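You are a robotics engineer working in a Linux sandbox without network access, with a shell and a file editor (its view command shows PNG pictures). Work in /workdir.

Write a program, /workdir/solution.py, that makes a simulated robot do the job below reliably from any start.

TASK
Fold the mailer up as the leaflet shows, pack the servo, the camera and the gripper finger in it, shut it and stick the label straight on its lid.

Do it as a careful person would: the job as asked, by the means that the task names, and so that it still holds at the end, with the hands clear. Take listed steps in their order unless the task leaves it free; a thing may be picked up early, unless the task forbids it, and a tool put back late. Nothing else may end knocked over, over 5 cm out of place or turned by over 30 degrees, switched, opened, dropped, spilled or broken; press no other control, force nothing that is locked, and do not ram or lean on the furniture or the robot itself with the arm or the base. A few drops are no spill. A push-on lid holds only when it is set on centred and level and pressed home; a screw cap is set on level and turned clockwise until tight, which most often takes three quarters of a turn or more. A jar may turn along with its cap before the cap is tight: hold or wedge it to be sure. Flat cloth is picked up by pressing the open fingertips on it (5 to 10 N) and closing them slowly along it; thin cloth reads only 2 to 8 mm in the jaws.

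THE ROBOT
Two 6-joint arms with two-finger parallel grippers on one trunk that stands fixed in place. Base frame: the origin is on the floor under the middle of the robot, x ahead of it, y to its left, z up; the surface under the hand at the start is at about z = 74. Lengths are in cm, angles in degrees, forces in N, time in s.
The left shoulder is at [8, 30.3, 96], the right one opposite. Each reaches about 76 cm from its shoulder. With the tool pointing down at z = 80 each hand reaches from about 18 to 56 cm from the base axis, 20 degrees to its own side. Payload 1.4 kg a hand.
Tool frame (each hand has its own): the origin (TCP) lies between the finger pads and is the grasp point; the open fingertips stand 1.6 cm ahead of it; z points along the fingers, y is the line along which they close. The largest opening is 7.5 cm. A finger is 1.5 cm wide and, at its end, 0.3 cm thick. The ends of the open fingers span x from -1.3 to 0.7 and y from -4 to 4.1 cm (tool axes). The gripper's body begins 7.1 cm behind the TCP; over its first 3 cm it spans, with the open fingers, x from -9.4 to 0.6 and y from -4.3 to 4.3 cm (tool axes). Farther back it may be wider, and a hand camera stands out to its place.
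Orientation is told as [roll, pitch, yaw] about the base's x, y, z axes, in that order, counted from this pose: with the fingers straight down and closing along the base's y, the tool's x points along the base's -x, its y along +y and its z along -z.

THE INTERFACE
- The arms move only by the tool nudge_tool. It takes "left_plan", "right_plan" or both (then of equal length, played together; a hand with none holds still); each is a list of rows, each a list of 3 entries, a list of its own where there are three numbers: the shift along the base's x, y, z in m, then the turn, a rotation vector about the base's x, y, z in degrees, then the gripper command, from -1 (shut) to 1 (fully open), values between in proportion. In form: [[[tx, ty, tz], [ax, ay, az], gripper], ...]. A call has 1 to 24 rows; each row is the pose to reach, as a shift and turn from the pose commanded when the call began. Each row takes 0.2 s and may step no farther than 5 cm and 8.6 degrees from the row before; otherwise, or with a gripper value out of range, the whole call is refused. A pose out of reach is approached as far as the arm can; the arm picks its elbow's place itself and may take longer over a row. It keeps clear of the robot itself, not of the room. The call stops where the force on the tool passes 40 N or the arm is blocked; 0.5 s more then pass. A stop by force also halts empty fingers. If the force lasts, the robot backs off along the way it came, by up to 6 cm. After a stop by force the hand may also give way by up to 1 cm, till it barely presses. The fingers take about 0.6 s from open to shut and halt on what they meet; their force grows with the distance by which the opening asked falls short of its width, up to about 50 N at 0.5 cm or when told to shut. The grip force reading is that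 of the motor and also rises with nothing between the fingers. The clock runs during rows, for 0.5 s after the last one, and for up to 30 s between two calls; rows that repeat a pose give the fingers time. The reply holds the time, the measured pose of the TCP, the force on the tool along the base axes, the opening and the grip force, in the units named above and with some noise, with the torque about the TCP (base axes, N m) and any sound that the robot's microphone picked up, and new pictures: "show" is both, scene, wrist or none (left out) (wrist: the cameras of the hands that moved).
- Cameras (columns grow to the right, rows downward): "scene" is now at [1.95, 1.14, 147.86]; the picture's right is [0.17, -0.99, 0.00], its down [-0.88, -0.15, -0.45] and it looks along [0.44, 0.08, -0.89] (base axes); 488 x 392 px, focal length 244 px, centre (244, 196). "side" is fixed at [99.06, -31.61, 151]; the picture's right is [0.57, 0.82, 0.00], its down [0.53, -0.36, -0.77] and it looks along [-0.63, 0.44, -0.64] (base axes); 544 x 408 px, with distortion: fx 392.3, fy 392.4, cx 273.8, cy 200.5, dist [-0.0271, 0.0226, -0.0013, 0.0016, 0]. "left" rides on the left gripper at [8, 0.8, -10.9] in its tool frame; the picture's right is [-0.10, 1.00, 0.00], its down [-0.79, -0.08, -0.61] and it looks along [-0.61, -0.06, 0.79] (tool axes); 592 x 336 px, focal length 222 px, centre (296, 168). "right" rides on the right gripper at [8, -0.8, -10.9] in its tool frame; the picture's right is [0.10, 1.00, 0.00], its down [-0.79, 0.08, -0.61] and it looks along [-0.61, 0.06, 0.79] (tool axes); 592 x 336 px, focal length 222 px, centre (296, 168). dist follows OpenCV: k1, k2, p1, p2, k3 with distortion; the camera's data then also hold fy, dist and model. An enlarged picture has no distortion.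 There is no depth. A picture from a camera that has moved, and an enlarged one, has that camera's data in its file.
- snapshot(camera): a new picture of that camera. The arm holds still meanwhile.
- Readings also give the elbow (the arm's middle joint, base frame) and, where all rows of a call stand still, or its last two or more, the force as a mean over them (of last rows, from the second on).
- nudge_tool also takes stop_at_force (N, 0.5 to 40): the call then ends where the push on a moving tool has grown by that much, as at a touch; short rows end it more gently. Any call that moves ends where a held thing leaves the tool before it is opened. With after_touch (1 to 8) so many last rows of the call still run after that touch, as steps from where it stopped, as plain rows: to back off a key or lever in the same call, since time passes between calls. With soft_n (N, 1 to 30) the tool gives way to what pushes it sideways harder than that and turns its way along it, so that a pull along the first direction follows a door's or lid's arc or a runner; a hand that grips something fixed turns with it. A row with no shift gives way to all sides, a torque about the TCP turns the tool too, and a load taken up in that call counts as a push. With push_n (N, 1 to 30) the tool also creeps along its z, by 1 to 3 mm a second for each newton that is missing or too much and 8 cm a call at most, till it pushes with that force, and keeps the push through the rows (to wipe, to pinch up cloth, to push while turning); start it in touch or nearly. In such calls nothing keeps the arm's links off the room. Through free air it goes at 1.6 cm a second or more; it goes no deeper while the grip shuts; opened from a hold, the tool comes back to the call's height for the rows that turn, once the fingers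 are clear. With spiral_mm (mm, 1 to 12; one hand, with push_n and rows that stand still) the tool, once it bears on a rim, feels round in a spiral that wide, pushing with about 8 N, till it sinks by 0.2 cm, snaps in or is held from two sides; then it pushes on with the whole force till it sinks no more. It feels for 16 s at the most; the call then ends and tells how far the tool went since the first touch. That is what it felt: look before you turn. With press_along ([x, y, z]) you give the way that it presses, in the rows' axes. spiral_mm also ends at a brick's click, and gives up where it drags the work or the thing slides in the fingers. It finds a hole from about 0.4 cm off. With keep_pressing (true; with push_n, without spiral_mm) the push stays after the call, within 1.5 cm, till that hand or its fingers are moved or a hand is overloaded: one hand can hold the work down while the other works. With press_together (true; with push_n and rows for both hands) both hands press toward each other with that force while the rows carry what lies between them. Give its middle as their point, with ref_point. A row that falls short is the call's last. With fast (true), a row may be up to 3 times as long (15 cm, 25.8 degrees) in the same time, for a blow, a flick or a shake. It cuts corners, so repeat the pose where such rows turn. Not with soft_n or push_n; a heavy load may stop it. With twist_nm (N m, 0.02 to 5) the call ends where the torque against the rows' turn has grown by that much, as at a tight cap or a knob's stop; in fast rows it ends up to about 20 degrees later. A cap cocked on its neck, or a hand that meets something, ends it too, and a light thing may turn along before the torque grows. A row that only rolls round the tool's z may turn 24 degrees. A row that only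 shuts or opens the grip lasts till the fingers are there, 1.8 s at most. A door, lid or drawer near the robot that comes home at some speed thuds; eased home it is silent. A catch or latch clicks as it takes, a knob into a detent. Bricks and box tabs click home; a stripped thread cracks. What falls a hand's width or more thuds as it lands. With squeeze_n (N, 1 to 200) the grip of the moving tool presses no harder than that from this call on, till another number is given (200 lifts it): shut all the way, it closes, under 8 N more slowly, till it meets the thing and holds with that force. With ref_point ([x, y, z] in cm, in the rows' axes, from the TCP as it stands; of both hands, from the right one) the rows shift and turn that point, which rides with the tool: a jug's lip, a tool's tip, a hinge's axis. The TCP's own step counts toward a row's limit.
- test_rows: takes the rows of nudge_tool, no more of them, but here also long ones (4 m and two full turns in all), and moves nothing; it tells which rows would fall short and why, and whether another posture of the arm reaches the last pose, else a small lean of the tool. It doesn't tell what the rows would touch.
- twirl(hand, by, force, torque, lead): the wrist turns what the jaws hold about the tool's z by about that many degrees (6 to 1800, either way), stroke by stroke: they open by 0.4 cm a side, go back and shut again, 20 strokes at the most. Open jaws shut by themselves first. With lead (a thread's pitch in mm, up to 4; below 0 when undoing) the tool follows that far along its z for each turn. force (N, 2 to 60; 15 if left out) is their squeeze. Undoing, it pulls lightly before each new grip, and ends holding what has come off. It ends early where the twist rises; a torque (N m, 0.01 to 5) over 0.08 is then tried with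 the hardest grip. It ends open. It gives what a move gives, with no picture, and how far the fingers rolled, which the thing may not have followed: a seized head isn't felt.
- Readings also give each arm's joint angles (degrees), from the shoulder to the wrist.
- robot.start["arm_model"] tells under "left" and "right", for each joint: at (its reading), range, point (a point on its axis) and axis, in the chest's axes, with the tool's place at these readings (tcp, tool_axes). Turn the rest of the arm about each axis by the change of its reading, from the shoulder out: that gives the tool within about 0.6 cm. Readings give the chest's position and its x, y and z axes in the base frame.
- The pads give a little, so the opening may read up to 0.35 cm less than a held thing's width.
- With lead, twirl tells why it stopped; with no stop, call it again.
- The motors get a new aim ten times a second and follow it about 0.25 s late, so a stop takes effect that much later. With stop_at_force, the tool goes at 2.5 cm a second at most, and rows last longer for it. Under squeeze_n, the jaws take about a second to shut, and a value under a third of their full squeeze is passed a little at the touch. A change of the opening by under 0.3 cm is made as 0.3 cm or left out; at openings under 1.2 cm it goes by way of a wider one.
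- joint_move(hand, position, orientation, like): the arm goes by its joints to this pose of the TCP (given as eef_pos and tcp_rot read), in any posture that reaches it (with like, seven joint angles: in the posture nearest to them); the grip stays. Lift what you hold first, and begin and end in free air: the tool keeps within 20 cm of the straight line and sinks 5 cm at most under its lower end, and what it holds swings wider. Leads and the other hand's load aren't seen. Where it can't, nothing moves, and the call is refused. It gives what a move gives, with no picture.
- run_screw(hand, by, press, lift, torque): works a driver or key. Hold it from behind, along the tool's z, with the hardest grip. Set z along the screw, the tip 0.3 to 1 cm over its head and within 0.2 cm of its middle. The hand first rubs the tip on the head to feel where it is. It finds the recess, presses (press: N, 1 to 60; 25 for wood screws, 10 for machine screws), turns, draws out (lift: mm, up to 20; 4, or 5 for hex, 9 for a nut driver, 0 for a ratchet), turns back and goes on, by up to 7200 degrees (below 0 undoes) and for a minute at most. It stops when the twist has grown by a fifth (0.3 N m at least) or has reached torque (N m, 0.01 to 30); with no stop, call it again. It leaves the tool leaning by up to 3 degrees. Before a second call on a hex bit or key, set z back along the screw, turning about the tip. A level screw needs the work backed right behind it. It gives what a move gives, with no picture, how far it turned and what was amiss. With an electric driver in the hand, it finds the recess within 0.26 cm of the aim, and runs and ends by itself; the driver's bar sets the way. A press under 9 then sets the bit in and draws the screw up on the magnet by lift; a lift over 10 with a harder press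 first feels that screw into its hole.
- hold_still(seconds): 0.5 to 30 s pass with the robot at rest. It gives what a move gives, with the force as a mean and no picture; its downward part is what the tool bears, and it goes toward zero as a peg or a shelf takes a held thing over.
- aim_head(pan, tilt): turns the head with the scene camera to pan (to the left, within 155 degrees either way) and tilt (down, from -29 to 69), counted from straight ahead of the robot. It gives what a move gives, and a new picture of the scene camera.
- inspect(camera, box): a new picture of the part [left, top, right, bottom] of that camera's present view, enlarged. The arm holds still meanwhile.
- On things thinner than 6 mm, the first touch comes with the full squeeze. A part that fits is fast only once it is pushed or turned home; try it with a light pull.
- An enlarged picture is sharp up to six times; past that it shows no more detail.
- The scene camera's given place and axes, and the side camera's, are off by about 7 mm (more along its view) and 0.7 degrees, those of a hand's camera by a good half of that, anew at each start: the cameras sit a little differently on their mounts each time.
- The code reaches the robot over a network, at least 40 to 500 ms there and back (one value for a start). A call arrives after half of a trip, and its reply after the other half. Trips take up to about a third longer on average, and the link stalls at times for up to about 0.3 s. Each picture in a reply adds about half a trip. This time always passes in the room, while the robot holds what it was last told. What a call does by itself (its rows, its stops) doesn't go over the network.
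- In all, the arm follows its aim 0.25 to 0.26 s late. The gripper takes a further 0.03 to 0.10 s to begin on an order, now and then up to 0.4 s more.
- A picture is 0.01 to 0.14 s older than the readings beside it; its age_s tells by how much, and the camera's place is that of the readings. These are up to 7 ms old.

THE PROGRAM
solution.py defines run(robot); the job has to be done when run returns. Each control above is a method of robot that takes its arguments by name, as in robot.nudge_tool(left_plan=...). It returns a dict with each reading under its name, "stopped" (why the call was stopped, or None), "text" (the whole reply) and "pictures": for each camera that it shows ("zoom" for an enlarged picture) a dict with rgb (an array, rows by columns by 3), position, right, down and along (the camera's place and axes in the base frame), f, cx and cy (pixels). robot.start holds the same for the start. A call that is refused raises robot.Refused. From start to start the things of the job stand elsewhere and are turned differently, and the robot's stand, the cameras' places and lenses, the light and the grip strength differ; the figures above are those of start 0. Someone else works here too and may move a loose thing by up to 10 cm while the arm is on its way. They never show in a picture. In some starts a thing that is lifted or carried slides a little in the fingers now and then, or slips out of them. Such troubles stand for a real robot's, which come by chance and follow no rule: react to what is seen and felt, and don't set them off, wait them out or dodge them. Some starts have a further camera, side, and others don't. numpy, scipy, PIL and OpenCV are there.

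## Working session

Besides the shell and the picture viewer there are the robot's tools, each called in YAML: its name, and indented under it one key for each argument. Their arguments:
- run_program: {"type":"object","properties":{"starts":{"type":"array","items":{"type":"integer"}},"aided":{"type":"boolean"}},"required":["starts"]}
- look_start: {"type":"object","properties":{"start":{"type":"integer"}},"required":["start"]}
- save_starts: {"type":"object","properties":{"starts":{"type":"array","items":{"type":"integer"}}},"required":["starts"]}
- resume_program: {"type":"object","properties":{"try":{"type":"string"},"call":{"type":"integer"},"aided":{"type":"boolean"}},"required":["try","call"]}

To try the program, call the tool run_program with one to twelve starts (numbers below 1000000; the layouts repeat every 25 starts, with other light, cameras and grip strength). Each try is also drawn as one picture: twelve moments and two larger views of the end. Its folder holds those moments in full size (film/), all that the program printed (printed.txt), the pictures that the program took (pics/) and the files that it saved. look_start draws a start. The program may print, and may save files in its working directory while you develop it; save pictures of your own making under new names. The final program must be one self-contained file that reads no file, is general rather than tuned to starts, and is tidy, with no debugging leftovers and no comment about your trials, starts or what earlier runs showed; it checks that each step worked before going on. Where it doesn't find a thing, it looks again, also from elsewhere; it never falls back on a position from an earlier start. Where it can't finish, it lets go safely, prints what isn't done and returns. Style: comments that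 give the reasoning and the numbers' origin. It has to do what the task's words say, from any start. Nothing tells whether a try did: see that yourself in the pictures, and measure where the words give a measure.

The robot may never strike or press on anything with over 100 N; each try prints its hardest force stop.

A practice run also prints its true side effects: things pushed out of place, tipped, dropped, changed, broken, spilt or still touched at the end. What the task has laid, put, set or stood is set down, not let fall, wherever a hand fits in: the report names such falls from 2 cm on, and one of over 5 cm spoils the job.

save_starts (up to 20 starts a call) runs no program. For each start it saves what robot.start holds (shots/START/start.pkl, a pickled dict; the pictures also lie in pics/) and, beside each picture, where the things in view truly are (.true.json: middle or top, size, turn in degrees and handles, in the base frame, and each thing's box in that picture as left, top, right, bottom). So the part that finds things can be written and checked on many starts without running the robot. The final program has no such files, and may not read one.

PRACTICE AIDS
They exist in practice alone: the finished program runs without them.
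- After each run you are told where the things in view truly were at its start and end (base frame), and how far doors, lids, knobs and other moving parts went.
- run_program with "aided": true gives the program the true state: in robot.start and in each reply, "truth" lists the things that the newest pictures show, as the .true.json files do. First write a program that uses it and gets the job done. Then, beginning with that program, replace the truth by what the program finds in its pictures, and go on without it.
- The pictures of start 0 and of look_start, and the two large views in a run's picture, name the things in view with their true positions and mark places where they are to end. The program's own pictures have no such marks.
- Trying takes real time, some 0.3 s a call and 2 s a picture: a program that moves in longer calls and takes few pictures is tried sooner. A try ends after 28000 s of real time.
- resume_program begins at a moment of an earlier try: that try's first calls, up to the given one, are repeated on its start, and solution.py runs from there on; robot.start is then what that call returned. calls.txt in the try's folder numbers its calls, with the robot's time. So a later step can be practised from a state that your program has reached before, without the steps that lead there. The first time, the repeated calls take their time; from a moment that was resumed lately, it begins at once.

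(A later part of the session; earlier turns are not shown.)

run_program:
  starts: [127,139,141,147,149,135,146,129,130,132,133,136]
  aided: true

```text
start 127: the program ran to its end; ended at 249 s after 120 calls; force stops 0; side effects: none; picture: runs/082_start127/film.png
truly, at the start (base frame, cm): mailer middle [47.7, -8.1, 74.1], turned 33.0 degrees; servo middle [38.4, 31.2, 74.9], turned 81.0 degrees; mailer inside top [47.4, -7.7, 74.3], turned 33.0 degrees; camera middle [51.1, 39.9, 74.9], turned 95.0 degrees; gripper finger middle [62.5, 33.0, 74.9], turned 26.0 degrees; label middle [65.7, -31.1, 81.5], turned -82.0 degrees; mailer left back ear middle [32.3, -6.9, 74.1], turned to 0.0 degrees (shut 90.0, open 0.0); mailer left lid wing middle [27.9, 1.7, 74.1], turned to 0.0 degrees (shut 90.0, open 0.0); mailer left wall top middle [33.4, -17.4, 74.1], turned to -0.0 degrees (shut 90.0, open 0.0); mailer left outer wall middle [36.6, -15.3, 74.1], turned to -0.0 degrees (shut 90.0, open 0.0); mailer left inner wall middle [30.4, -19.4, 74.1], turned to -0.0 degrees (shut 90.0, open 0.0); mailer back wall middle [42.4, -0.1, 74.1], turned to -0.0 degrees (shut 90.0, open 0.0); mailer lid middle [37.3, 7.8, 74.1], turned to -0.0 degrees (shut 90.0, open 0.0); mailer tuck flap middle [32.4, 15.3, 74.1], turned to -0.0 degrees (shut 90.0, open 0.0); mailer left front ear middle [42.5, -22.7, 74.1], turned to -0.0 degrees (shut 90.0, open 0.0); mailer right lid wing middle [46.7, 14.0, 74.1], turned to 0.0 degrees (shut 90.0, open 0.0)
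truly, at the end (base frame, cm): mailer middle [46.8, -1.3, 74.2], turned -89.0 degrees; servo middle [38.4, 31.2, 74.9], turned 81.0 degrees; mailer inside top [47.2, -1.3, 74.3], turned -89.0 degrees; camera middle [51.1, 39.9, 74.9], turned 95.0 degrees; gripper finger middle [62.5, 33.0, 74.9], turned 26.0 degrees; label middle [65.7, -31.1, 81.5], turned -82.0 degrees; mailer front wall middle [37.2, -1.5, 74.2], turned to -0.0 degrees (shut 90.0, open 0.0); mailer back wall middle [56.3, -1.2, 74.2], turned to 0.0 degrees (shut 90.0, open 0.0); mailer left outer wall middle [46.6, 11.9, 74.2], turned to -0.0 degrees (shut 90.0, open 0.0); mailer right front ear middle [37.5, -13.7, 74.2], turned to 0.1 degrees (shut 90.0, open 0.0); mailer left back ear middle [56.0, 11.0, 74.2], turned to 0.2 degrees (shut 90.0, open 0.0); mailer left wall top middle [46.5, 15.6, 74.2], turned to 0.9 degrees (shut 90.0, open 0.0); mailer left front ear middle [37.2, 10.8, 74.2], turned to 0.1 degrees (shut 90.0, open 0.0); mailer right outer wall middle [46.9, -14.6, 74.2], turned to 0.0 degrees (shut 90.0, open 0.0); mailer right back ear middle [56.3, -13.5, 74.2], turned to 0.3 degrees (shut 90.0, open 0.0); mailer lid middle [65.7, -1.1, 74.1], turned to -0.0 degrees (shut 90.0, open 0.0)
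truly, parts that move: mailer left back ear turns from 90 (shut) to 0 (open) degrees: 0 at the start, 0 to 0.2 on the way, 0.2 at the end; mailer left lid wing turns from 90 (shut) to 0 (open) degrees: 0 at the start, 0 to 0.3 on the way, 0.1 at the end; mailer left wall top turns from 90 (shut) to 0 (open) degrees: -0 at the start, -0.9 to 12 on the way, 0.9 at the end; mailer left outer wall turns from 90 (shut) to 0 (open) degrees: -0 at the start, -0.1 to 3 on the way, -0 at the end; mailer left inner wall turns from 90 (shut) to 0 (open) degrees: -0 at the start, -0 to 73.8 on the way, 35.1 at the end; mailer back wall turns from 90 (shut) to 0 (open) degrees: -0 at the start, -0 to -0 on the way, 0 at the end; mailer lid turns from 90 (shut) to 0 (open) degrees: -0 at the start, -0 to 0.1 on the way, -0 at the end; mailer tuck flap turns from 90 (shut) to 0 (open) degrees: -0 at the start, -0 to 0.4 on the way, 0.4 at the end
STOP Stopped('a move ended early: stopped in row 12 (left hand): the arm was blocked (hand on something outside); the commanded pose is now the measured one')

start 139: the program ran to its end; ended at 638 s after 352 calls; force stops 1, the hardest at 40 N; side effects: none; picture: runs/082_start139/film.png
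truly, at the start (base frame, cm): mailer middle [36.4, 0.5, 74.1], turned -78.0 degrees; servo middle [47.9, 34.4, 74.9], turned 139.0 degrees; mailer inside top [36.8, 0.6, 74.3], turned -78.0 degrees; camera middle [28.0, 34.9, 74.9], turned 90.0 degrees; gripper finger middle [36.7, 31.0, 74.9], turned 34.0 degrees; label middle [60.9, -36.9, 81.5], turned -127.0 degrees; mailer front wall middle [27.1, -1.5, 74.1], turned to 0.0 degrees (shut 90.0, open 0.0); mailer left inner wall middle [31.9, 20.7, 74.1], turned to 0.0 degrees (shut 90.0, open 0.0); mailer right front ear middle [29.8, -13.5, 74.1], turned to -0.0 degrees (shut 90.0, open 0.0); mailer left wall top middle [32.7, 17.1, 74.1], turned to 0.0 degrees (shut 90.0, open 0.0); mailer left outer wall middle [33.5, 13.4, 74.1], turned to 0.0 degrees (shut 90.0, open 0.0); mailer left back ear middle [42.9, 14.5, 74.1], turned to 0.0 degrees (shut 90.0, open 0.0); mailer right outer wall middle [39.3, -12.4, 74.1], turned to 0.0 degrees (shut 90.0, open 0.0); mailer left front ear middle [24.6, 10.4, 74.1], turned to -0.0 degrees (shut 90.0, open 0.0); mailer right wall top middle [40.1, -16.1, 74.1], turned to 0.0 degrees (shut 90.0, open 0.0); mailer left lid wing middle [52.5, 15.6, 74.1], turned to 0.0 degrees (shut 90.0, open 0.0)
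truly, at the end (base frame, cm): mailer middle [42.8, -16.0, 74.1], turned -123.0 degrees; servo middle [44.1, -11.1, 75.2], turned 148.0 degrees; mailer inside top [43.1, -16.2, 74.3], turned -123.0 degrees; camera middle [42.5, -16.3, 75.2], turned -32.0 degrees; gripper finger middle [40.4, -20.5, 75.2], turned -33.0 degrees; label middle [60.9, -36.9, 81.5], turned -127.0 degrees; mailer right lid wing middle [38.1, -23.5, 83.9], turned to 87.8 degrees (shut 90.0, open 0.0); mailer tuck flap middle [38.8, -13.5, 90.1], turned to 50.0 degrees (shut 90.0, open 0.0); mailer right wall top middle [37.6, -24.0, 81.0], turned to 89.2 degrees (shut 90.0, open 0.0); mailer lid middle [44.6, -17.2, 85.5], turned to 39.0 degrees (shut 90.0, open 0.0); mailer right outer wall middle [37.4, -24.3, 77.6], turned to 89.6 degrees (shut 90.0, open 0.0); mailer right inner wall middle [37.8, -23.7, 77.6], turned to 90.2 degrees (shut 90.0, open 0.0); mailer right front ear middle [34.7, -22.1, 77.4], turned to 89.5 degrees (shut 90.0, open 0.0); mailer right back ear middle [40.4, -25.8, 77.4], turned to 89.6 degrees (shut 90.0, open 0.0); mailer front wall middle [37.6, -12.7, 77.5], turned to 89.6 degrees (shut 90.0, open 0.0); mailer back wall middle [47.9, -19.4, 77.6], turned to 91.0 degrees (shut 90.0, open 0.0)
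truly, parts that move: mailer front wall turns from 90 (shut) to 0 (open) degrees: 0 at the start, 0 to 141.6 on the way, 89.6 at the end; mailer left inner wall turns from 90 (shut) to 0 (open) degrees: 0 at the start, -0.1 to 140.3 on the way, 90.7 at the end; mailer right front ear turns from 90 (shut) to 0 (open) degrees: -0 at the start, -13.6 to 172 on the way, 89.5 at the end; mailer left wall top turns from 90 (shut) to 0 (open) degrees: 0 at the start, -2 to 91.2 on the way, 88.7 at the end; mailer left outer wall turns from 90 (shut) to 0 (open) degrees: 0 at the start, -0.2 to 90.4 on the way, 89.6 at the end; mailer left back ear turns from 90 (shut) to 0 (open) degrees: 0 at the start, 0 to 172 on the way, 89.6 at the end; mailer right outer wall turns from 90 (shut) to 0 (open) degrees: 0 at the start, -0.1 to 90.4 on the way, 89.6 at the end; mailer left front ear turns from 90 (shut) to 0 (open) degrees: -0 at the start, -13.6 to 172 on the way, 89.5 at the end
STOP Failed('a pose is out of reach')

start 141: the program ran to its end; ended at 222 s after 116 calls; force stops 0; side effects: none; picture: runs/082_start141/film.png
truly, at the start (base frame, cm): mailer middle [47.6, -10.9, 74.1], turned -113.0 degrees; servo middle [41.4, 41.0, 74.9], turned 12.0 degrees; mailer inside top [48.0, -11.1, 74.3], turned -113.0 degrees; camera middle [39.4, 15.8, 74.9], turned 131.0 degrees; gripper finger middle [53.7, 34.1, 74.9], turned -50.0 degrees; label middle [56.3, -36.9, 81.5], turned -120.0 degrees; mailer right front ear middle [34.2, -18.6, 74.1], turned to -0.0 degrees (shut 90.0, open 0.0); mailer front wall middle [38.8, -7.3, 74.1], turned to 0.0 degrees (shut 90.0, open 0.0); mailer right outer wall middle [42.5, -23.1, 74.1],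 turned to 0.0 degrees (shut 90.0, open 0.0); mailer right wall top middle [41.1, -26.6, 74.1], turned to 0.0 degrees (shut 90.0, open 0.0); mailer left front ear middle [43.6, 4.0, 74.1], turned to -0.0 degrees (shut 90.0, open 0.0); mailer right inner wall middle [39.7, -30.0, 74.1], turned to 0.0 degrees (shut 90.0, open 0.0); mailer left outer wall middle [52.7, 1.3, 74.1], turned to 0.0 degrees (shut 90.0, open 0.0); mailer right back ear middle [51.6, -25.8, 74.1], turned to 0.0 degrees (shut 90.0, open 0.0); mailer back wall middle [56.5, -14.6, 74.1], turned to -0.0 degrees (shut 90.0, open 0.0); mailer left wall top middle [54.1, 4.8, 74.1], turned to 0.0 degrees (shut 90.0, open 0.0)
truly, at the end (base frame, cm): mailer middle [46.1, -1.3, 74.2], turned -91.0 degrees; servo middle [41.4, 41.0, 74.9], turned 12.0 degrees; mailer inside top [46.5, -1.3, 74.3], turned -91.0 degrees; camera middle [38.0, 28.1, 74.9], turned 179.0 degrees; gripper finger middle [53.7, 34.1, 74.9], turned -50.0 degrees; label middle [56.3, -36.9, 81.5], turned -120.0 degrees; mailer front wall middle [36.6, -1.2, 74.2], turned to -0.0 degrees (shut 90.0, open 0.0); mailer back wall middle [55.6, -1.4, 74.1], turned to -0.0 degrees (shut 90.0, open 0.0); mailer left outer wall middle [46.2, 11.9, 74.2], turned to 0.0 degrees (shut 90.0, open 0.0); mailer right front ear middle [36.5, -13.5, 74.2], turned to 0.0 degrees (shut 90.0, open 0.0); mailer left back ear middle [55.6, 10.8, 74.2], turned to 0.0 degrees (shut 90.0, open 0.0); mailer left wall top middle [46.3, 15.7, 74.2], turned to 0.8 degrees (shut 90.0, open 0.0); mailer left front ear middle [36.8, 11.1, 74.2], turned to 0.0 degrees (shut 90.0, open 0.0); mailer right outer wall middle [45.9, -14.6, 74.2], turned to -0.0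 degrees (shut 90.0, open 0.0); mailer right back ear middle [55.4, -13.7, 74.2], turned to 0.1 degrees (shut 90.0, open 0.0); mailer lid middle [65.0, -1.5, 74.1], turned to 0.0 degrees (shut 90.0, open 0.0)
truly, parts that move: mailer right front ear turns from 90 (shut) to 0 (open) degrees: -0 at the start, -0 to -0 on the way, 0 at the end; mailer front wall turns from 90 (shut) to 0 (open) degrees: 0 at the start, 0 to 0.1 on the way, -0 at the end; mailer right outer wall turns from 90 (shut) to 0 (open) degrees: 0 at the start, -0.1 to 4.6 on the way, -0 at the end; mailer right wall top turns from 90 (shut) to 0 (open) degrees: 0 at the start, 0 to 11.6 on the way, 1.1 at the end; mailer left front ear turns from 90 (shut) to 0 (open) degrees: -0 at the start, -0.1 to 0.1 on the way, 0 at the end; mailer right inner wall turns from 90 (shut) to 0 (open) degrees: 0 at the start, 0 to 104.4 on the way, 51.6 at the end; mailer left outer wall turns from 90 (shut) to 0 (open) degrees: 0 at the start, -0.1 to 0.4 on the way, 0 at the end; mailer right back ear turns from 90 (shut) to 0 (open) degrees: 0 at the start, 0 to 0.1 on the way, 0.1 at the end
STOP Stopped('a move ended early: stopped in row 12 (left hand): the arm was blocked (hand on something outside); the commanded pose is now the measured one')

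start 147: the program ran to its end; ended at 436 s after 234 calls; force stops 0; side effects: spares box left back ear is still touched; picture: runs/082_start147/film.png
truly, at the start (base frame, cm): mailer middle [44.3, 1.7, 74.1], turned 39.0 degrees; servo middle [52.9, 26.8, 74.9], turned 112.0 degrees; mailer inside top [44.0, 2.0, 74.3], turned 39.0 degrees; camera middle [35.6, 40.4, 74.9], turned 45.0 degrees; gripper finger middle [51.3, 42.6, 74.9], turned 87.0 degrees; label middle [48.4, -27.1, 81.5], turned -126.0 degrees; mailer lid middle [32.3, 16.3, 74.1], turned to -0.0 degrees (shut 90.0, open 0.0); mailer tuck flap middle [26.6, 23.3, 74.1], turned to -0.0 degrees (shut 90.0, open 0.0); mailer left lid wing middle [23.5, 9.2, 74.1], turned to 0.0 degrees (shut 90.0, open 0.0); mailer back wall middle [38.2, 9.1, 74.1], turned to -0.0 degrees (shut 90.0, open 0.0); mailer right lid wing middle [41.0, 23.5, 74.1], turned to 0.0 degrees (shut 90.0, open 0.0); mailer left back ear middle [28.8, 1.2, 74.1], turned to 0.0 degrees (shut 90.0, open 0.0); label feeder middle [51.9, -29.7, 77.7], turned -126.0 degrees; mailer right back ear middle [47.8, 16.7, 74.1], turned to 0.0 degrees (shut 90.0, open 0.0); mailer left outer wall middle [34.0, -6.7, 74.1], turned to 0.0 degrees (shut 90.0, open 0.0); mailer left inner wall middle [28.3, -11.4, 74.1], turned to 0.0 degrees (shut 90.0, open 0.0)
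truly, at the end (base frame, cm): mailer middle [33.8, 19.5, 74.1], turned -103.0 degrees; servo middle [53.6, 31.4, 74.9], turned -175.0 degrees; mailer inside top [34.1, 19.4, 74.3], turned -103.0 degrees; camera middle [30.9, 45.4, 74.9], turned 52.0 degrees; gripper finger middle [51.3, 42.6, 74.9], turned 87.0 degrees; label middle [48.4, -27.1, 81.5], turned -126.0 degrees; mailer left back ear middle [39.1, 28.0, 77.3], turned to 91.0 degrees (shut 90.0, open 0.0); mailer left outer wall middle [36.8, 32.4, 74.2], turned to 0.1 degrees (shut 90.0, open 0.0); mailer left front ear middle [31.7, 29.7, 78.0], turned to 91.7 degrees (shut 90.0, open 0.0); mailer right inner wall middle [29.3, 0.8, 76.9], turned to 53.0 degrees (shut 90.0, open 0.0); mailer left wall top middle [37.7, 36.1, 74.2], turned to 0.6 degrees (shut 90.0, open 0.0); mailer back wall middle [39.6, 18.1, 77.6], turned to 92.2 degrees (shut 90.0, open 0.0); mailer left lid wing middle [41.8, 29.2, 87.0], turned to 0.6 degrees (shut 90.0, open 0.0); mailer right wall top middle [29.8, 3.0, 74.2], turned to 0.8 degrees (shut 90.0, open 0.0); mailer left inner wall middle [38.4, 38.9, 76.3], turned to 37.9 degrees (shut 90.0, open 0.0); mailer front wall middle [26.9, 21.2, 77.4], turned to 74.9 degrees (shut 90.0, open 0.0)
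truly, parts that move: mailer lid turns from 90 (shut) to 0 (open) degrees: -0 at the start, -0.1 to 0.1 on the way, 0 at the end; mailer tuck flap turns from 90 (shut) to 0 (open) degrees: -0 at the start, -0 to 0.3 on the way, 0.3 at the end; mailer left lid wing turns from 90 (shut) to 0 (open) degrees: 0 at the start, 0 to 0.7 on the way, 0.6 at the end; mailer back wall turns from 90 (shut) to 0 (open) degrees: -0 at the start, -1.3 to 92.2 on the way, 92.2 at the end; mailer right lid wing turns from 90 (shut) to 0 (open) degrees: 0 at the start, 0 to 0.2 on the way, 0.2 at the end; mailer left back ear turns from 90 (shut) to 0 (open) degrees: 0 at the start, 0 to 172 on the way, 91 at the end; mailer right back ear turns from 90 (shut) to 0 (open) degrees: 0 at the start, 0 to 168.2 on the way, 87.2 at the end; mailer left outer wall turns from 90 (shut) to 0 (open) degrees: 0 at the start, -0.2 to 0.6 on the way, 0.1 at the end
STOP Stopped('a move ended early: out of reach')

start 149: the program ran to its end; ended at 514 s after 266 calls; force stops 9, the hardest at 49 N; side effects: spares box left side is still touched; spares box left inner is still touched; picture: runs/082_start149/film.png
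truly, at the start (base frame, cm): mailer middle [39.1, -2.2, 74.1], turned -78.0 degrees; servo middle [55.0, 25.8, 74.9], turned 162.0 degrees; mailer inside top [39.5, -2.1, 74.3], turned -78.0 degrees; camera middle [33.8, 30.9, 74.9], turned 19.0 degrees; gripper finger middle [60.8, 35.9, 74.9], turned 12.0 degrees; label middle [53.6, -38.6, 81.5], turned -93.0 degrees; mailer front wall middle [29.8, -4.2, 74.1], turned to 0.0 degrees (shut 90.0, open 0.0); mailer right front ear middle [32.5, -16.1, 74.1], turned to -0.0 degrees (shut 90.0, open 0.0); mailer right outer wall middle [41.9, -15.1, 74.1], turned to 0.0 degrees (shut 90.0, open 0.0); mailer right wall top middle [42.7, -18.8, 74.1], turned to 0.0 degrees (shut 90.0, open 0.0); mailer left front ear middle [27.3, 7.8, 74.1], turned to -0.0 degrees (shut 90.0, open 0.0); mailer right inner wall middle [43.5, -22.3, 74.1], turned to 0.0 degrees (shut 90.0, open 0.0); mailer back wall middle [48.5, -0.1, 74.1], turned to -0.0 degrees (shut 90.0, open 0.0); mailer right back ear middle [50.9, -12.1, 74.1], turned to 0.0 degrees (shut 90.0, open 0.0); mailer left outer wall middle [36.3, 10.8, 74.1], turned to 0.0 degrees (shut 90.0, open 0.0); mailer left wall top middle [35.5, 14.4, 74.1], turned to 0.0 degrees (shut 90.0, open 0.0)
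truly, at the end (base frame, cm): mailer middle [35.8, -15.6, 74.1], turned -107.0 degrees; servo middle [55.0, 25.8, 74.9], turned 162.0 degrees; mailer inside top [36.2, -15.7, 74.3], turned -107.0 degrees; camera middle [33.8, 30.9, 74.9], turned 19.0 degrees; gripper finger middle [60.8, 35.9, 74.9], turned 12.0 degrees; label middle [53.6, -38.6, 81.5], turned -93.0 degrees; mailer left inner wall middle [39.0, -5.5, 80.7], turned to 83.6 degrees (shut 90.0, open 0.0); mailer left wall top middle [40.0, -2.4, 80.0], turned to 35.2 degrees (shut 90.0, open 0.0); mailer left outer wall middle [39.4, -4.3, 76.9], turned to 54.0 degrees (shut 90.0, open 0.0); mailer left back ear middle [41.8, -7.9, 77.5], turned to 98.7 degrees (shut 90.0, open 0.0); mailer left front ear middle [35.2, -5.9, 77.5], turned to 99.0 degrees (shut 90.0, open 0.0); mailer left lid wing middle [45.2, -6.7, 87.0], turned to 0.2 degrees (shut 90.0, open 0.0); mailer back wall middle [41.7, -17.4, 77.6], turned to 89.3 degrees (shut 90.0, open 0.0); mailer lid middle [41.8, -17.4, 86.9], turned to -0.0 degrees (shut 90.0, open 0.0); mailer front wall middle [29.9, -13.7, 77.5], turned to 88.3 degrees (shut 90.0, open 0.0); mailer tuck flap middle [41.9, -17.5, 96.0], turned to 0.0 degrees (shut 90.0, open 0.0)
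truly, parts that move: mailer front wall turns from 90 (shut) to 0 (open) degrees: 0 at the start, 0 to 142.7 on the way, 88.3 at the end; mailer right front ear turns from 90 (shut) to 0 (open) degrees: -0 at the start, -16.5 to 172 on the way, 89.5 at the end; mailer right outer wall turns from 90 (shut) to 0 (open) degrees: 0 at the start, -0.1 to 90.4 on the way, 89.6 at the end; mailer right wall top turns from 90 (shut) to 0 (open) degrees: 0 at the start, -2.3 to 91.1 on the way, 83.8 at the end; mailer left front ear turns from 90 (shut) to 0 (open) degrees: -0 at the start, -16.5 to 172 on the way, 99 at the end; mailer right inner wall turns from 90 (shut) to 0 (open) degrees: 0 at the start, 0 to 119.7 on the way, 95.5 at the end; mailer back wall turns from 90 (shut) to 0 (open) degrees: -0 at the start, -0 to 91.2 on the way, 89.3 at the end; mailer right back ear turns from 90 (shut) to 0 (open) degrees: 0 at the start, 0 to 172 on the way, 89.5 at the end
STOP Failed('the left hand is held up')

start 135: the program ran to its end; ended at 699 s after 403 calls; force stops 2, the hardest at 44 N; side effects: none; picture: runs/082_start135/film.png
truly, at the start (base frame, cm): mailer middle [32.6, 8.5, 74.1], turned -93.0 degrees; servo middle [49.4, 40.3, 74.9], turned -25.0 degrees; mailer inside top [33.0, 8.5, 74.3], turned -93.0 degrees; camera middle [38.3, 40.7, 74.9], turned -82.0 degrees; gripper finger middle [40.2, 51.2, 74.9], turned 104.0 degrees; label middle [28.5, -27.2, 81.5], turned -120.0 degrees; mailer right front ear middle [22.7, -3.3, 74.1], turned to -0.0 degrees (shut 90.0, open 0.0); mailer right outer wall middle [32.0, -4.7, 74.1], turned to 0.0 degrees (shut 90.0, open 0.0); mailer right wall top middle [31.9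, -8.4, 74.1], turned to 0.0 degrees (shut 90.0, open 0.0); mailer front wall middle [23.1, 9.0, 74.1], turned to 0.0 degrees (shut 90.0, open 0.0); mailer right inner wall middle [31.7, -12.1, 74.1], turned to 0.0 degrees (shut 90.0, open 0.0); mailer right back ear middle [41.5, -4.1, 74.1], turned to 0.0 degrees (shut 90.0, open 0.0); mailer back wall middle [42.2, 8.1, 74.1], turned to -0.0 degrees (shut 90.0, open 0.0); mailer left front ear middle [23.8, 21.2, 74.1], turned to -0.0 degrees (shut 90.0, open 0.0); mailer left outer wall middle [33.2, 21.8, 74.1], turned to 0.0 degrees (shut 90.0, open 0.0); mailer right lid wing middle [51.1, -3.5, 74.1], turned to 0.0 degrees (shut 90.0, open 0.0)
truly, at the end (base frame, cm): mailer middle [43.6, -15.7, 74.1], turned -123.0 degrees; servo middle [45.8, -10.8, 75.2], turned -31.0 degrees; mailer inside top [43.9, -15.9, 74.3], turned -123.0 degrees; camera middle [43.0, -15.8, 75.2], turned 145.0 degrees; gripper finger middle [40.7, -19.8, 75.2], turned -33.0 degrees; label middle [28.5, -27.2, 81.5], turned -120.0 degrees; mailer right lid wing middle [38.8, -23.1, 83.7], turned to 88.0 degrees (shut 90.0, open 0.0); mailer right wall top middle [38.3, -23.7, 81.0], turned to 88.5 degrees (shut 90.0, open 0.0); mailer tuck flap middle [39.4, -13.0, 89.6], turned to 51.6 degrees (shut 90.0, open 0.0); mailer lid middle [45.3, -16.8, 85.4], turned to 41.5 degrees (shut 90.0, open 0.0); mailer right outer wall middle [38.1, -23.9, 77.6], turned to 89.6 degrees (shut 90.0, open 0.0); mailer right inner wall middle [38.5, -23.3, 77.6], turned to 90.9 degrees (shut 90.0, open 0.0); label feeder middle [32.2, -29.4, 77.7], turned -120.0 degrees; mailer right front ear middle [35.5, -21.8, 77.4], turned to 89.5 degrees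 (shut 90.0, open 0.0); mailer right back ear middle [41.1, -25.5, 77.4], turned to 89.6 degrees (shut 90.0, open 0.0); mailer front wall middle [38.4, -12.3, 77.5], turned to 89.6 degrees (shut 90.0, open 0.0)
truly, parts that move: mailer right front ear turns from 90 (shut) to 0 (open) degrees: -0 at the start, -13.9 to 172 on the way, 89.5 at the end; mailer right outer wall turns from 90 (shut) to 0 (open) degrees: 0 at the start, -0.1 to 90.4 on the way, 89.6 at the end; mailer right wall top turns from 90 (shut) to 0 (open) degrees: 0 at the start, -1.6 to 90.9 on the way, 88.5 at the end; mailer front wall turns from 90 (shut) to 0 (open) degrees: 0 at the start, 0 to 141.8 on the way, 89.6 at the end; mailer right inner wall turns from 90 (shut) to 0 (open) degrees: 0 at the start, 0 to 117.2 on the way, 90.9 at the end; mailer right back ear turns from 90 (shut) to 0 (open) degrees: 0 at the start, 0 to 172 on the way, 89.6 at the end; mailer back wall turns from 90 (shut) to 0 (open) degrees: -0 at the start, -0.1 to 92.2 on the way, 90.6 at the end; mailer left front ear turns from 90 (shut) to 0 (open) degrees: -0 at the start, -13.9 to 172 on the way, 89.5 at the end
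STOP Failed('a pose is out of reach')

start 146: the program ran to its end; ended at 744 s after 463 calls; force stops 2, the hardest at 44 N; side effects: none; picture: runs/082_start146/film.png
truly, at the start (base frame, cm): mailer middle [53.3, -4.4, 74.1], turned 141.0 degrees; servo middle [58.1, 19.0, 74.9], turned 118.0 degrees; mailer inside top [53.0, -4.7, 74.3], turned 141.0 degrees; camera middle [44.2, 28.8, 74.9], turned 86.0 degrees; gripper finger middle [34.3, 21.2, 74.9], turned 70.0 degrees; label middle [40.0, -48.2, 81.5], turned -77.0 degrees; mailer right lid wing middle [32.6, -12.2, 74.1], turned to 0.0 degrees (shut 90.0, open 0.0); mailer right back ear middle [37.8, -4.1, 74.1], turned to 0.0 degrees (shut 90.0, open 0.0); mailer lid middle [41.4, -19.2, 74.1], turned to -0.0 degrees (shut 90.0, open 0.0); mailer tuck flap middle [35.8, -26.2, 74.1], turned to -0.0 degrees (shut 90.0, open 0.0); mailer back wall middle [47.3, -11.9, 74.1], turned to -0.0 degrees (shut 90.0, open 0.0); mailer right outer wall middle [43.0, 3.9, 74.1], turned to 0.0 degrees (shut 90.0, open 0.0); mailer right wall top middle [40.1, 6.2, 74.1], turned to 0.0 degrees (shut 90.0, open 0.0); mailer right inner wall middle [37.2, 8.5, 74.1], turned to 0.0 degrees (shut 90.0, open 0.0); mailer left lid wing middle [50.1, -26.3, 74.1], turned to 0.0 degrees (shut 90.0, open 0.0); mailer left back ear middle [56.9, -19.5, 74.1], turned to 0.0 degrees (shut 90.0, open 0.0)
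truly, at the end (base frame, cm): mailer middle [43.7, -0.3, 74.1], turned -85.0 degrees; servo middle [41.8, 3.9, 75.2], turned -175.0 degrees; mailer inside top [44.1, -0.3, 74.3], turned -85.0 degrees; camera middle [43.4, -1.0, 75.2], turned 4.0 degrees; gripper finger middle [44.6, -5.5, 75.2], turned 5.0 degrees; label middle [43.9, -48.8, 81.6], turned -89.0 degrees; label feeder middle [44.2, -47.2, 77.7], turned -77.0 degrees; mailer left wall top middle [42.9, 9.2, 81.0], turned to 89.3 degrees (shut 90.0, open 0.0); mailer right wall top middle [44.5, -9.8, 81.0], turned to 89.0 degrees (shut 90.0, open 0.0); mailer left front ear middle [39.5, 8.9, 77.5], turned to 89.5 degrees (shut 90.0, open 0.0); mailer right front ear middle [41.1, -10.1, 77.5], turned to 89.5 degrees (shut 90.0, open 0.0); mailer left outer wall middle [42.9, 9.5, 77.6], turned to 89.6 degrees (shut 90.0, open 0.0); mailer left lid wing middle [43.1, 8.4, 78.2], turned to 88.8 degrees (shut 90.0, open 0.0); mailer left inner wall middle [43.0, 8.8, 77.6], turned to 90.4 degrees (shut 90.0, open 0.0); mailer right outer wall middle [44.5, -10.1, 77.6], turned to 89.6 degrees (shut 90.0, open 0.0); mailer right lid wing middle [44.5, -9.0, 78.2], turned to 88.9 degrees (shut 90.0, open 0.0)
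truly, parts that move: mailer right lid wing turns from 90 (shut) to 0 (open) degrees: 0 at the start, -0.9 to 95.2 on the way, 88.9 at the end; mailer right back ear turns from 90 (shut) to 0 (open) degrees: 0 at the start, -0.1 to 171.5 on the way, 89.6 at the end; mailer lid turns from 90 (shut) to 0 (open) degrees: -0 at the start, -0.3 to 91.1 on the way, 91.1 at the end; mailer tuck flap turns from 90 (shut) to 0 (open) degrees: -0 at the start, -0.7 to 128 on the way, 88.5 at the end; mailer back wall turns from 90 (shut) to 0 (open) degrees: -0 at the start, -0.1 to 91.1 on the way, 91.1 at the end; mailer right outer wall turns from 90 (shut) to 0 (open) degrees: 0 at the start, -0.1 to 90.4 on the way, 89.6 at the end; mailer right wall top turns from 90 (shut) to 0 (open) degrees: 0 at the start, -1.6 to 91.1 on the way, 89 at the end; mailer right inner wall turns from 90 (shut) to 0 (open) degrees: 0 at the start, -0.1 to 122.9 on the way, 90.6 at the end
STOP Failed('the label is not to be seen')

start 129: the program ran to its end; ended at 727 s after 405 calls; force stops 1, the hardest at 40 N; side effects: none; picture: runs/082_start129/film.png
truly, at the start (base frame, cm): mailer middle [40.9, -19.2, 74.1], turned -27.0 degrees; servo middle [41.3, 38.5, 74.9], turned -83.0 degrees; mailer inside top [41.1, -18.8, 74.3], turned -27.0 degrees; camera middle [48.1, 17.0, 74.9], turned 27.0 degrees; gripper finger middle [38.4, 17.7, 74.9], turned -131.0 degrees; label middle [53.2, -42.4, 81.5], turned -105.0 degrees; mailer front wall middle [36.6, -27.7, 74.1], turned to 0.0 degrees (shut 90.0, open 0.0); mailer left front ear middle [25.8, -22.0, 74.1], turned to -0.0 degrees (shut 90.0, open 0.0); mailer left outer wall middle [29.1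, -13.2, 74.1], turned to 0.0 degrees (shut 90.0, open 0.0); mailer left wall top middle [25.8, -11.5, 74.1], turned to 0.0 degrees (shut 90.0, open 0.0); mailer back wall middle [45.3, -10.6, 74.1], turned to -0.0 degrees (shut 90.0, open 0.0); mailer left back ear middle [34.3, -5.2, 74.1], turned to 0.0 degrees (shut 90.0, open 0.0); mailer left inner wall middle [22.5, -9.8, 74.1], turned to 0.0 degrees (shut 90.0, open 0.0); mailer right front ear middle [47.6, -33.1, 74.1], turned to -0.0 degrees (shut 90.0, open 0.0); mailer right outer wall middle [52.8, -25.1, 74.1], turned to 0.0 degrees (shut 90.0, open 0.0); mailer right back ear middle [56.1, -16.3, 74.1], turned to 0.0 degrees (shut 90.0, open 0.0)
truly, at the end (base frame, cm): mailer middle [43.2, -1.2, 74.1], turned -83.0 degrees; servo middle [41.4, 2.8, 75.2], turned -172.0 degrees; mailer inside top [43.6, -1.1, 74.3], turned -83.0 degrees; camera middle [42.9, -1.8, 75.2], turned 8.0 degrees; gripper finger middle [43.1, -6.1, 75.2], turned -172.0 degrees; label middle [43.7, -3.9, 80.9], turned -82.0 degrees; mailer right wall top middle [44.5, -10.6, 81.0], turned to 88.9 degrees (shut 90.0, open 0.0); mailer right front ear middle [41.0, -11.0, 77.5], turned to 89.6 degrees (shut 90.0, open 0.0); mailer left wall top middle [42.0, 8.3, 81.0], turned to 88.8 degrees (shut 90.0, open 0.0); label feeder middle [57.4, -43.5, 77.7], turned -105.0 degrees; mailer left front ear middle [38.6, 7.8, 77.5], turned to 89.6 degrees (shut 90.0, open 0.0); mailer right outer wall middle [44.5, -10.9, 77.6], turned to 89.6 degrees (shut 90.0, open 0.0); mailer left outer wall middle [41.9, 8.6, 77.6], turned to 89.6 degrees (shut 90.0, open 0.0); light switch rocker middle [60.0, 53.4, 119.3], turned to 7.0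 degrees (shut -7.0, open 7.0); mailer right lid wing middle [44.4, -9.8, 78.2], turned to 88.9 degrees (shut 90.0, open 0.0); mailer right inner wall middle [44.4, -10.2, 77.6], turned to 90.6 degrees (shut 90.0, open 0.0)
truly, parts that move: mailer front wall turns from 90 (shut) to 0 (open) degrees: 0 at the start, 0 to 143.2 on the way, 89.2 at the end; mailer left front ear turns from 90 (shut) to 0 (open) degrees: -0 at the start, -17.8 to 172 on the way, 89.6 at the end; mailer left outer wall turns from 90 (shut) to 0 (open) degrees: 0 at the start, -0.1 to 90.4 on the way, 89.6 at the end; mailer left wall top turns from 90 (shut) to 0 (open) degrees: 0 at the start, -2 to 91 on the way, 88.8 at the end; mailer back wall turns from 90 (shut) to 0 (open) degrees: -0 at the start, -0 to 91.1 on the way, 91.1 at the end; mailer left back ear turns from 90 (shut) to 0 (open) degrees: 0 at the start, 0 to 172 on the way, 89.6 at the end; mailer left inner wall turns from 90 (shut) to 0 (open) degrees: 0 at the start, 0 to 138.9 on the way, 90.6 at the end; mailer right front ear turns from 90 (shut) to 0 (open) degrees: -0 at the start, -17.8 to 172 on the way, 89.6 at the end

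start 130: the program ran to its end; ended at 138 s after 85 calls; force stops 0; side effects: spares box right front ear is still touched; spares box left front ear is still touched; picture: runs/082_start130/film.png
truly, at the start (base frame, cm): mailer middle [34.2, 8.1, 74.1], turned -110.0 degrees; servo middle [54.1, 45.7, 74.9], turned 45.0 degrees; mailer inside top [34.6, 8.0, 74.3], turned -110.0 degrees; camera middle [57.5, 30.6, 74.9], turned -30.0 degrees; gripper finger middle [40.7, 37.7, 74.9], turned 2.0 degrees; label middle [39.1, -31.7, 81.5], turned -76.0 degrees; mailer left inner wall middle [41.3, 27.5, 74.1], turned to 0.0 degrees (shut 90.0, open 0.0); mailer left wall top middle [40.0, 24.1, 74.1], turned to 0.0 degrees (shut 90.0, open 0.0); mailer left front ear middle [29.6, 22.9, 74.1], turned to -0.0 degrees (shut 90.0, open 0.0); mailer left outer wall middle [38.8, 20.6, 74.1], turned to 0.0 degrees (shut 90.0, open 0.0); mailer right outer wall middle [29.7, -4.3, 74.1], turned to 0.0 degrees (shut 90.0, open 0.0); mailer right wall top middle [28.4, -7.8, 74.1], turned to 0.0 degrees (shut 90.0, open 0.0); mailer right front ear middle [21.2, -0.2, 74.1], turned to -0.0 degrees (shut 90.0, open 0.0); mailer right inner wall middle [27.1, -11.3, 74.1], turned to 0.0 degrees (shut 90.0, open 0.0); mailer left back ear middle [47.3, 16.4, 74.1], turned to 0.0 degrees (shut 90.0, open 0.0); mailer right back ear middle [38.9, -6.6, 74.1], turned to 0.0 degrees (shut 90.0, open 0.0)
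truly, at the end (base frame, cm): mailer middle [37.6, 9.4, 74.2], turned -98.0 degrees; servo middle [54.1, 45.7, 74.9], turned 45.0 degrees; mailer inside top [38.0, 9.3, 74.3], turned -98.0 degrees; camera middle [57.5, 30.6, 74.9], turned -30.0 degrees; gripper finger middle [40.7, 41.8, 74.9], turned 0.0 degrees; label middle [39.1, -31.7, 81.5], turned -76.0 degrees; mailer right front ear middle [26.6, -1.5, 74.1], turned to -0.0 degrees (shut 90.0, open 0.0); mailer left front ear middle [29.8, 22.8, 74.1], turned to -0.0 degrees (shut 90.0, open 0.0); mailer left outer wall middle [39.3, 22.5, 74.2], turned to 0.0 degrees (shut 90.0, open 0.0); mailer right outer wall middle [35.8, -3.7, 74.2], turned to 0.0 degrees (shut 90.0, open 0.0); mailer left wall top middle [39.8, 26.2, 74.2], turned to 0.0 degrees (shut 90.0, open 0.0); mailer right wall top middle [35.3, -7.4, 74.2], turned to 0.0 degrees (shut 90.0, open 0.0); mailer front wall middle [28.1, 10.6, 74.1], turned to 0.0 degrees (shut 90.0, open 0.0); mailer left inner wall middle [40.3, 29.9, 74.2], turned to 0.0 degrees (shut 90.0, open 0.0); mailer right inner wall middle [34.8, -11.1, 74.2], turned to -0.0 degrees (shut 90.0, open 0.0); mailer left back ear middle [48.5, 20.3, 74.2], turned to 0.0 degrees (shut 90.0, open 0.0)
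truly, parts that move: mailer left inner wall turns from 90 (shut) to 0 (open) degrees: 0 at the start, 0 to 0 on the way, 0 at the end; mailer left wall top turns from 90 (shut) to 0 (open) degrees: 0 at the start, 0 to 0.2 on the way, 0 at the end; mailer left front ear turns from 90 (shut) to 0 (open) degrees: -0 at the start, -0 to -0 on the way, -0 at the end; mailer left outer wall turns from 90 (shut) to 0 (open) degrees: 0 at the start, 0 to 0 on the way, 0 at the end; mailer right outer wall turns from 90 (shut) to 0 (open) degrees: 0 at the start, 0 to 0 on the way, 0 at the end; mailer right wall top turns from 90 (shut) to 0 (open) degrees: 0 at the start, 0 to 0.2 on the way, 0 at the end; mailer right front ear turns from 90 (shut) to 0 (open) degrees: -0 at the start, -0 to -0 on the way, -0 at the end; mailer right inner wall turns from 90 (shut) to 0 (open) degrees: 0 at the start, 0 to 0 on the way, -0 at the end
STOP Stopped('a move ended early: out of reach')

start 132: the program ran to its end; ended at 675 s after 382 calls; force stops 0; side effects: none; picture: runs/082_start132/film.png
truly, at the start (base frame, cm): mailer middle [33.5, -2.3, 74.1], turned -78.0 degrees; servo middle [44.0, 19.6, 74.9], turned 101.0 degrees; mailer inside top [33.9, -2.2, 74.3], turned -78.0 degrees; camera middle [48.8, 35.5, 74.9], turned 65.0 degrees; gripper finger middle [52.9, 23.7, 74.9], turned 118.0 degrees; label middle [43.8, -38.1, 81.5], turned -123.0 degrees; mailer right outer wall middle [36.2, -15.3, 74.1], turned to 0.0 degrees (shut 90.0, open 0.0); mailer right front ear middle [26.7, -16.2, 74.1], turned to -0.0 degrees (shut 90.0, open 0.0); mailer right wall top middle [36.9, -18.9, 74.1], turned to 0.0 degrees (shut 90.0,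 open 0.0); mailer front wall middle [24.2, -4.2, 74.1], turned to 0.0 degrees (shut 90.0, open 0.0); mailer right inner wall middle [37.7, -22.5, 74.1], turned to 0.0 degrees (shut 90.0, open 0.0); mailer right back ear middle [45.2, -12.4, 74.1], turned to 0.0 degrees (shut 90.0, open 0.0); mailer back wall middle [42.9, -0.4, 74.1], turned to -0.0 degrees (shut 90.0, open 0.0); mailer left front ear middle [21.8, 7.8, 74.1], turned to -0.0 degrees (shut 90.0, open 0.0); mailer left outer wall middle [30.8, 10.7, 74.1], turned to 0.0 degrees (shut 90.0, open 0.0); mailer right lid wing middle [54.4, -9.5, 74.1], turned to 0.0 degrees (shut 90.0, open 0.0)
truly, at the end (base frame, cm): mailer middle [43.0, -0.5, 74.1], turned -85.0 degrees; servo middle [40.6, 3.7, 75.2], turned -175.0 degrees; mailer inside top [43.4, -0.5, 74.3], turned -85.0 degrees; camera middle [42.1, -1.1, 75.2], turned 5.0 degrees; gripper finger middle [42.5, -5.6, 75.2], turned -176.0 degrees; label middle [43.6, -2.4, 80.9], turned -85.0 degrees; label feeder middle [47.4, -40.4, 77.7], turned -123.0 degrees; mailer right wall top middle [43.8, -10.0, 81.0], turned to 88.9 degrees (shut 90.0, open 0.0); mailer right front ear middle [40.4, -10.3, 77.5], turned to 89.5 degrees (shut 90.0, open 0.0); mailer left wall top middle [42.2, 9.0, 81.0], turned to 88.8 degrees (shut 90.0, open 0.0); mailer left front ear middle [38.7, 8.6, 77.5], turned to 89.5 degrees (shut 90.0, open 0.0); mailer right outer wall middle [43.9, -10.3, 77.6], turned to 89.6 degrees (shut 90.0, open 0.0); mailer left outer wall middle [42.1, 9.3, 77.6], turned to 89.6 degrees (shut 90.0, open 0.0); mailer right lid wing middle [43.8, -9.2, 78.2], turned to 88.8 degrees (shut 90.0, open 0.0); mailer right inner wall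 middle [43.8, -9.6, 77.6], turned to 90.8 degrees (shut 90.0, open 0.0); mailer left inner wall middle [42.2, 8.6, 77.6], turned to 91.0 degrees (shut 90.0, open 0.0)
truly, parts that move: mailer right outer wall turns from 90 (shut) to 0 (open) degrees: 0 at the start, -0.3 to 90.4 on the way, 89.6 at the end; mailer right front ear turns from 90 (shut) to 0 (open) degrees: -0 at the start, -16.2 to 172 on the way, 89.5 at the end; mailer right wall top turns from 90 (shut) to 0 (open) degrees: 0 at the start, -1.9 to 91.1 on the way, 88.9 at the end; mailer front wall turns from 90 (shut) to 0 (open) degrees: 0 at the start, 0 to 142.6 on the way, 89.3 at the end; mailer right inner wall turns from 90 (shut) to 0 (open) degrees: 0 at the start, 0 to 122.2 on the way, 90.8 at the end; mailer right back ear turns from 90 (shut) to 0 (open) degrees: 0 at the start, 0 to 170.5 on the way, 89.6 at the end; mailer back wall turns from 90 (shut) to 0 (open) degrees: -0 at the start, -0 to 91.1 on the way, 91.1 at the end; mailer left front ear turns from 90 (shut) to 0 (open) degrees: -0 at the start, -16.2 to 172 on the way, 89.5 at the end

start 133: the program ran to its end; ended at 481 s after 234 calls; force stops 0; side effects: none; picture: runs/082_start133/film.png
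truly, at the start (base frame, cm): mailer middle [34.5, -18.1, 74.1], turned -77.0 degrees; servo middle [39.2, 15.8, 74.9], turned 118.0 degrees; mailer inside top [34.9, -18.0, 74.3], turned -77.0 degrees; camera middle [44.5, 23.9, 74.9], turned -2.0 degrees; gripper finger middle [52.7, 11.8, 74.9], turned 35.0 degrees; label middle [54.9, -36.8, 81.5], turned -113.0 degrees; mailer left inner wall middle [30.0, 2.1, 74.1], turned to 0.0 degrees (shut 90.0, open 0.0); mailer front wall middle [25.2, -20.2, 74.1], turned to 0.0 degrees (shut 90.0, open 0.0); mailer left wall top middle [30.8, -1.5, 74.1], turned to 0.0 degrees (shut 90.0, open 0.0); mailer right outer wall middle [37.4, -31.0, 74.1], turned to 0.0 degrees (shut 90.0, open 0.0); mailer back wall middle [43.9, -16.0, 74.1], turned to -0.0 degrees (shut 90.0, open 0.0); mailer right front ear middle [28.0, -32.1, 74.1], turned to -0.0 degrees (shut 90.0, open 0.0); mailer left outer wall middle [31.6, -5.1, 74.1], turned to 0.0 degrees (shut 90.0, open 0.0); mailer right back ear middle [46.4, -28.0, 74.1], turned to 0.0 degrees (shut 90.0, open 0.0); mailer right wall top middle [38.3, -34.6, 74.1], turned to 0.0 degrees (shut 90.0, open 0.0); mailer left front ear middle [22.6, -8.2, 74.1], turned to -0.0 degrees (shut 90.0, open 0.0)
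truly, at the end (base frame, cm): mailer middle [30.2, -2.7, 74.2], turned -101.0 degrees; servo middle [48.0, 22.3, 74.9], turned -179.0 degrees; mailer inside top [30.6, -2.8, 74.3], turned -101.0 degrees; camera middle [42.3, 30.0, 74.9], turned -1.0 degrees; gripper finger middle [55.4, 26.0, 74.9], turned -1.0 degrees; label middle [54.9, -36.8, 81.5], turned -113.0 degrees; mailer right inner wall middle [26.4, -21.7, 76.8], turned to 51.2 degrees (shut 90.0, open 0.0); mailer left front ear middle [27.9, 7.3, 78.0], turned to 93.4 degrees (shut 90.0, open 0.0); mailer left back ear middle [38.8, 5.2, 78.3], turned to 92.2 degrees (shut 90.0, open 0.0); mailer left inner wall middle [34.1, 16.9, 76.3], turned to 37.9 degrees (shut 90.0, open 0.0); mailer left outer wall middle [32.8, 10.3, 74.2], turned to 0.0 degrees (shut 90.0, open 0.0); mailer right wall top middle [26.8, -19.3, 74.2], turned to 0.8 degrees (shut 90.0, open 0.0); mailer left wall top middle [33.5, 14.0, 74.2], turned to 0.7 degrees (shut 90.0, open 0.0); mailer right outer wall middle [27.6, -15.7, 74.2], turned to 0.0 degrees (shut 90.0, open 0.0); mailer left lid wing middle [48.2, 5.2, 82.2], turned to 0.0 degrees (shut 90.0, open 0.0); mailer front wall middle [23.4, -1.3, 77.4], turned to 76.8 degrees (shut 90.0, open 0.0)
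truly, parts that move: mailer left inner wall turns from 90 (shut) to 0 (open) degrees: 0 at the start, 0 to 80.3 on the way, 37.9 at the end; mailer front wall turns from 90 (shut) to 0 (open) degrees: 0 at the start, 0 to 143 on the way, 76.8 at the end; mailer left wall top turns from 90 (shut) to 0 (open) degrees: 0 at the start, -1.2 to 11.2 on the way, 0.7 at the end; mailer right outer wall turns from 90 (shut) to 0 (open) degrees: 0 at the start, -0.1 to 5.4 on the way, 0 at the end; mailer back wall turns from 90 (shut) to 0 (open) degrees: -0 at the start, -0 to 86.4 on the way, 38.7 at the end; mailer right front ear turns from 90 (shut) to 0 (open) degrees: -0 at the start, -17.3 to 172 on the way, 92.1 at the end; mailer left outer wall turns from 90 (shut) to 0 (open) degrees: 0 at the start, -0.1 to 3.3 on the way, 0 at the end; mailer right back ear turns from 90 (shut) to 0 (open) degrees: 0 at the start, 0 to 172 on the way, 90 at the end
STOP Stopped('a move ended early: out of reach')

start 136: the program ran to its end; ended at 77 s after 41 calls; force stops 0; side effects: none; picture: runs/082_start136/film.png
truly, at the start (base frame, cm): mailer middle [33.0, -9.2, 74.1], turned -96.0 degrees; servo middle [38.5, 22.0, 74.9], turned 145.0 degrees; mailer inside top [33.4, -9.2, 74.3], turned -96.0 degrees; camera middle [47.9, 11.9, 74.9], turned 33.0 degrees; gripper finger middle [20.4, 11.2, 74.9], turned -14.0 degrees; label middle [37.0, -49.2, 81.5], turned -83.0 degrees; mailer left wall top middle [34.8, 7.7, 74.1], turned to 0.0 degrees (shut 90.0, open 0.0); mailer left inner wall middle [35.1, 11.4, 74.1], turned to 0.0 degrees (shut 90.0, open 0.0); mailer left outer wall middle [34.4, 4.0, 74.1], turned to 0.0 degrees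 (shut 90.0, open 0.0); mailer left front ear middle [24.9, 4.0, 74.1], turned to -0.0 degrees (shut 90.0, open 0.0); mailer left back ear middle [43.7, 2.0, 74.1], turned to 0.0 degrees (shut 90.0, open 0.0); mailer right outer wall middle [31.7, -22.4, 74.1], turned to 0.0 degrees (shut 90.0, open 0.0); mailer right front ear middle [22.4, -20.4, 74.1], turned to -0.0 degrees (shut 90.0, open 0.0); mailer right wall top middle [31.3, -26.1, 74.1], turned to 0.0 degrees (shut 90.0, open 0.0); mailer front wall middle [23.6, -8.2, 74.1], turned to 0.0 degrees (shut 90.0, open 0.0); mailer right inner wall middle [30.9, -29.7, 74.1], turned to 0.0 degrees (shut 90.0, open 0.0)
truly, at the end (base frame, cm): mailer middle [33.0, -9.2, 74.1], turned -96.0 degrees; servo middle [38.5, 22.0, 74.9], turned 145.0 degrees; mailer inside top [33.4, -9.2, 74.3], turned -96.0 degrees; camera middle [47.9, 11.9, 74.9], turned 33.0 degrees; gripper finger middle [20.4, 11.2, 74.9], turned -14.0 degrees; label middle [37.0, -49.2, 81.5], turned -83.0 degrees; mailer left inner wall middle [35.1, 11.4, 74.1], turned to 0.0 degrees (shut 90.0, open 0.0); mailer right inner wall middle [30.9, -29.7, 74.1], turned to 0.0 degrees (shut 90.0, open 0.0); mailer left wall top middle [34.8, 7.7, 74.1], turned to 0.0 degrees (shut 90.0, open 0.0); mailer right wall top middle [31.3, -26.1, 74.1], turned to 0.0 degrees (shut 90.0, open 0.0); mailer left back ear middle [43.7, 2.0, 74.1], turned to 0.0 degrees (shut 90.0, open 0.0); mailer left outer wall middle [34.4, 4.0, 74.1], turned to 0.0 degrees (shut 90.0, open 0.0); label feeder middle [41.2, -48.7, 77.7], turned -83.0 degrees; mailer right outer wall middle [31.7, -22.4, 74.1], turned to 0.0 degrees (shut 90.0, open 0.0); mailer right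 front ear middle [22.4, -20.4, 74.1], turned to -0.0 degrees (shut 90.0, open 0.0); mailer left lid wing middle [53.1, 0.1, 74.1], turned to 0.0 degrees (shut 90.0, open 0.0)
truly, parts that move: mailer left wall top turns from 90 (shut) to 0 (open) degrees: 0 at the start, 0 to 0 on the way, 0 at the end; mailer left inner wall turns from 90 (shut) to 0 (open) degrees: 0 at the start, 0 to 0 on the way, 0 at the end; mailer left outer wall turns from 90 (shut) to 0 (open) degrees: 0 at the start, 0 to 0 on the way, 0 at the end; mailer left front ear turns from 90 (shut) to 0 (open) degrees: -0 at the start, -0 to -0 on the way, -0 at the end; mailer left back ear turns from 90 (shut) to 0 (open) degrees: 0 at the start, 0 to 0 on the way, 0 at the end; mailer right outer wall turns from 90 (shut) to 0 (open) degrees: 0 at the start, 0 to 0 on the way, 0 at the end; mailer right front ear turns from 90 (shut) to 0 (open) degrees: -0 at the start, -0 to -0 on the way, -0 at the end; mailer right wall top turns from 90 (shut) to 0 (open) degrees: 0 at the start, 0 to 0 on the way, 0 at the end
STOP Failed('a pose is out of reach')
```

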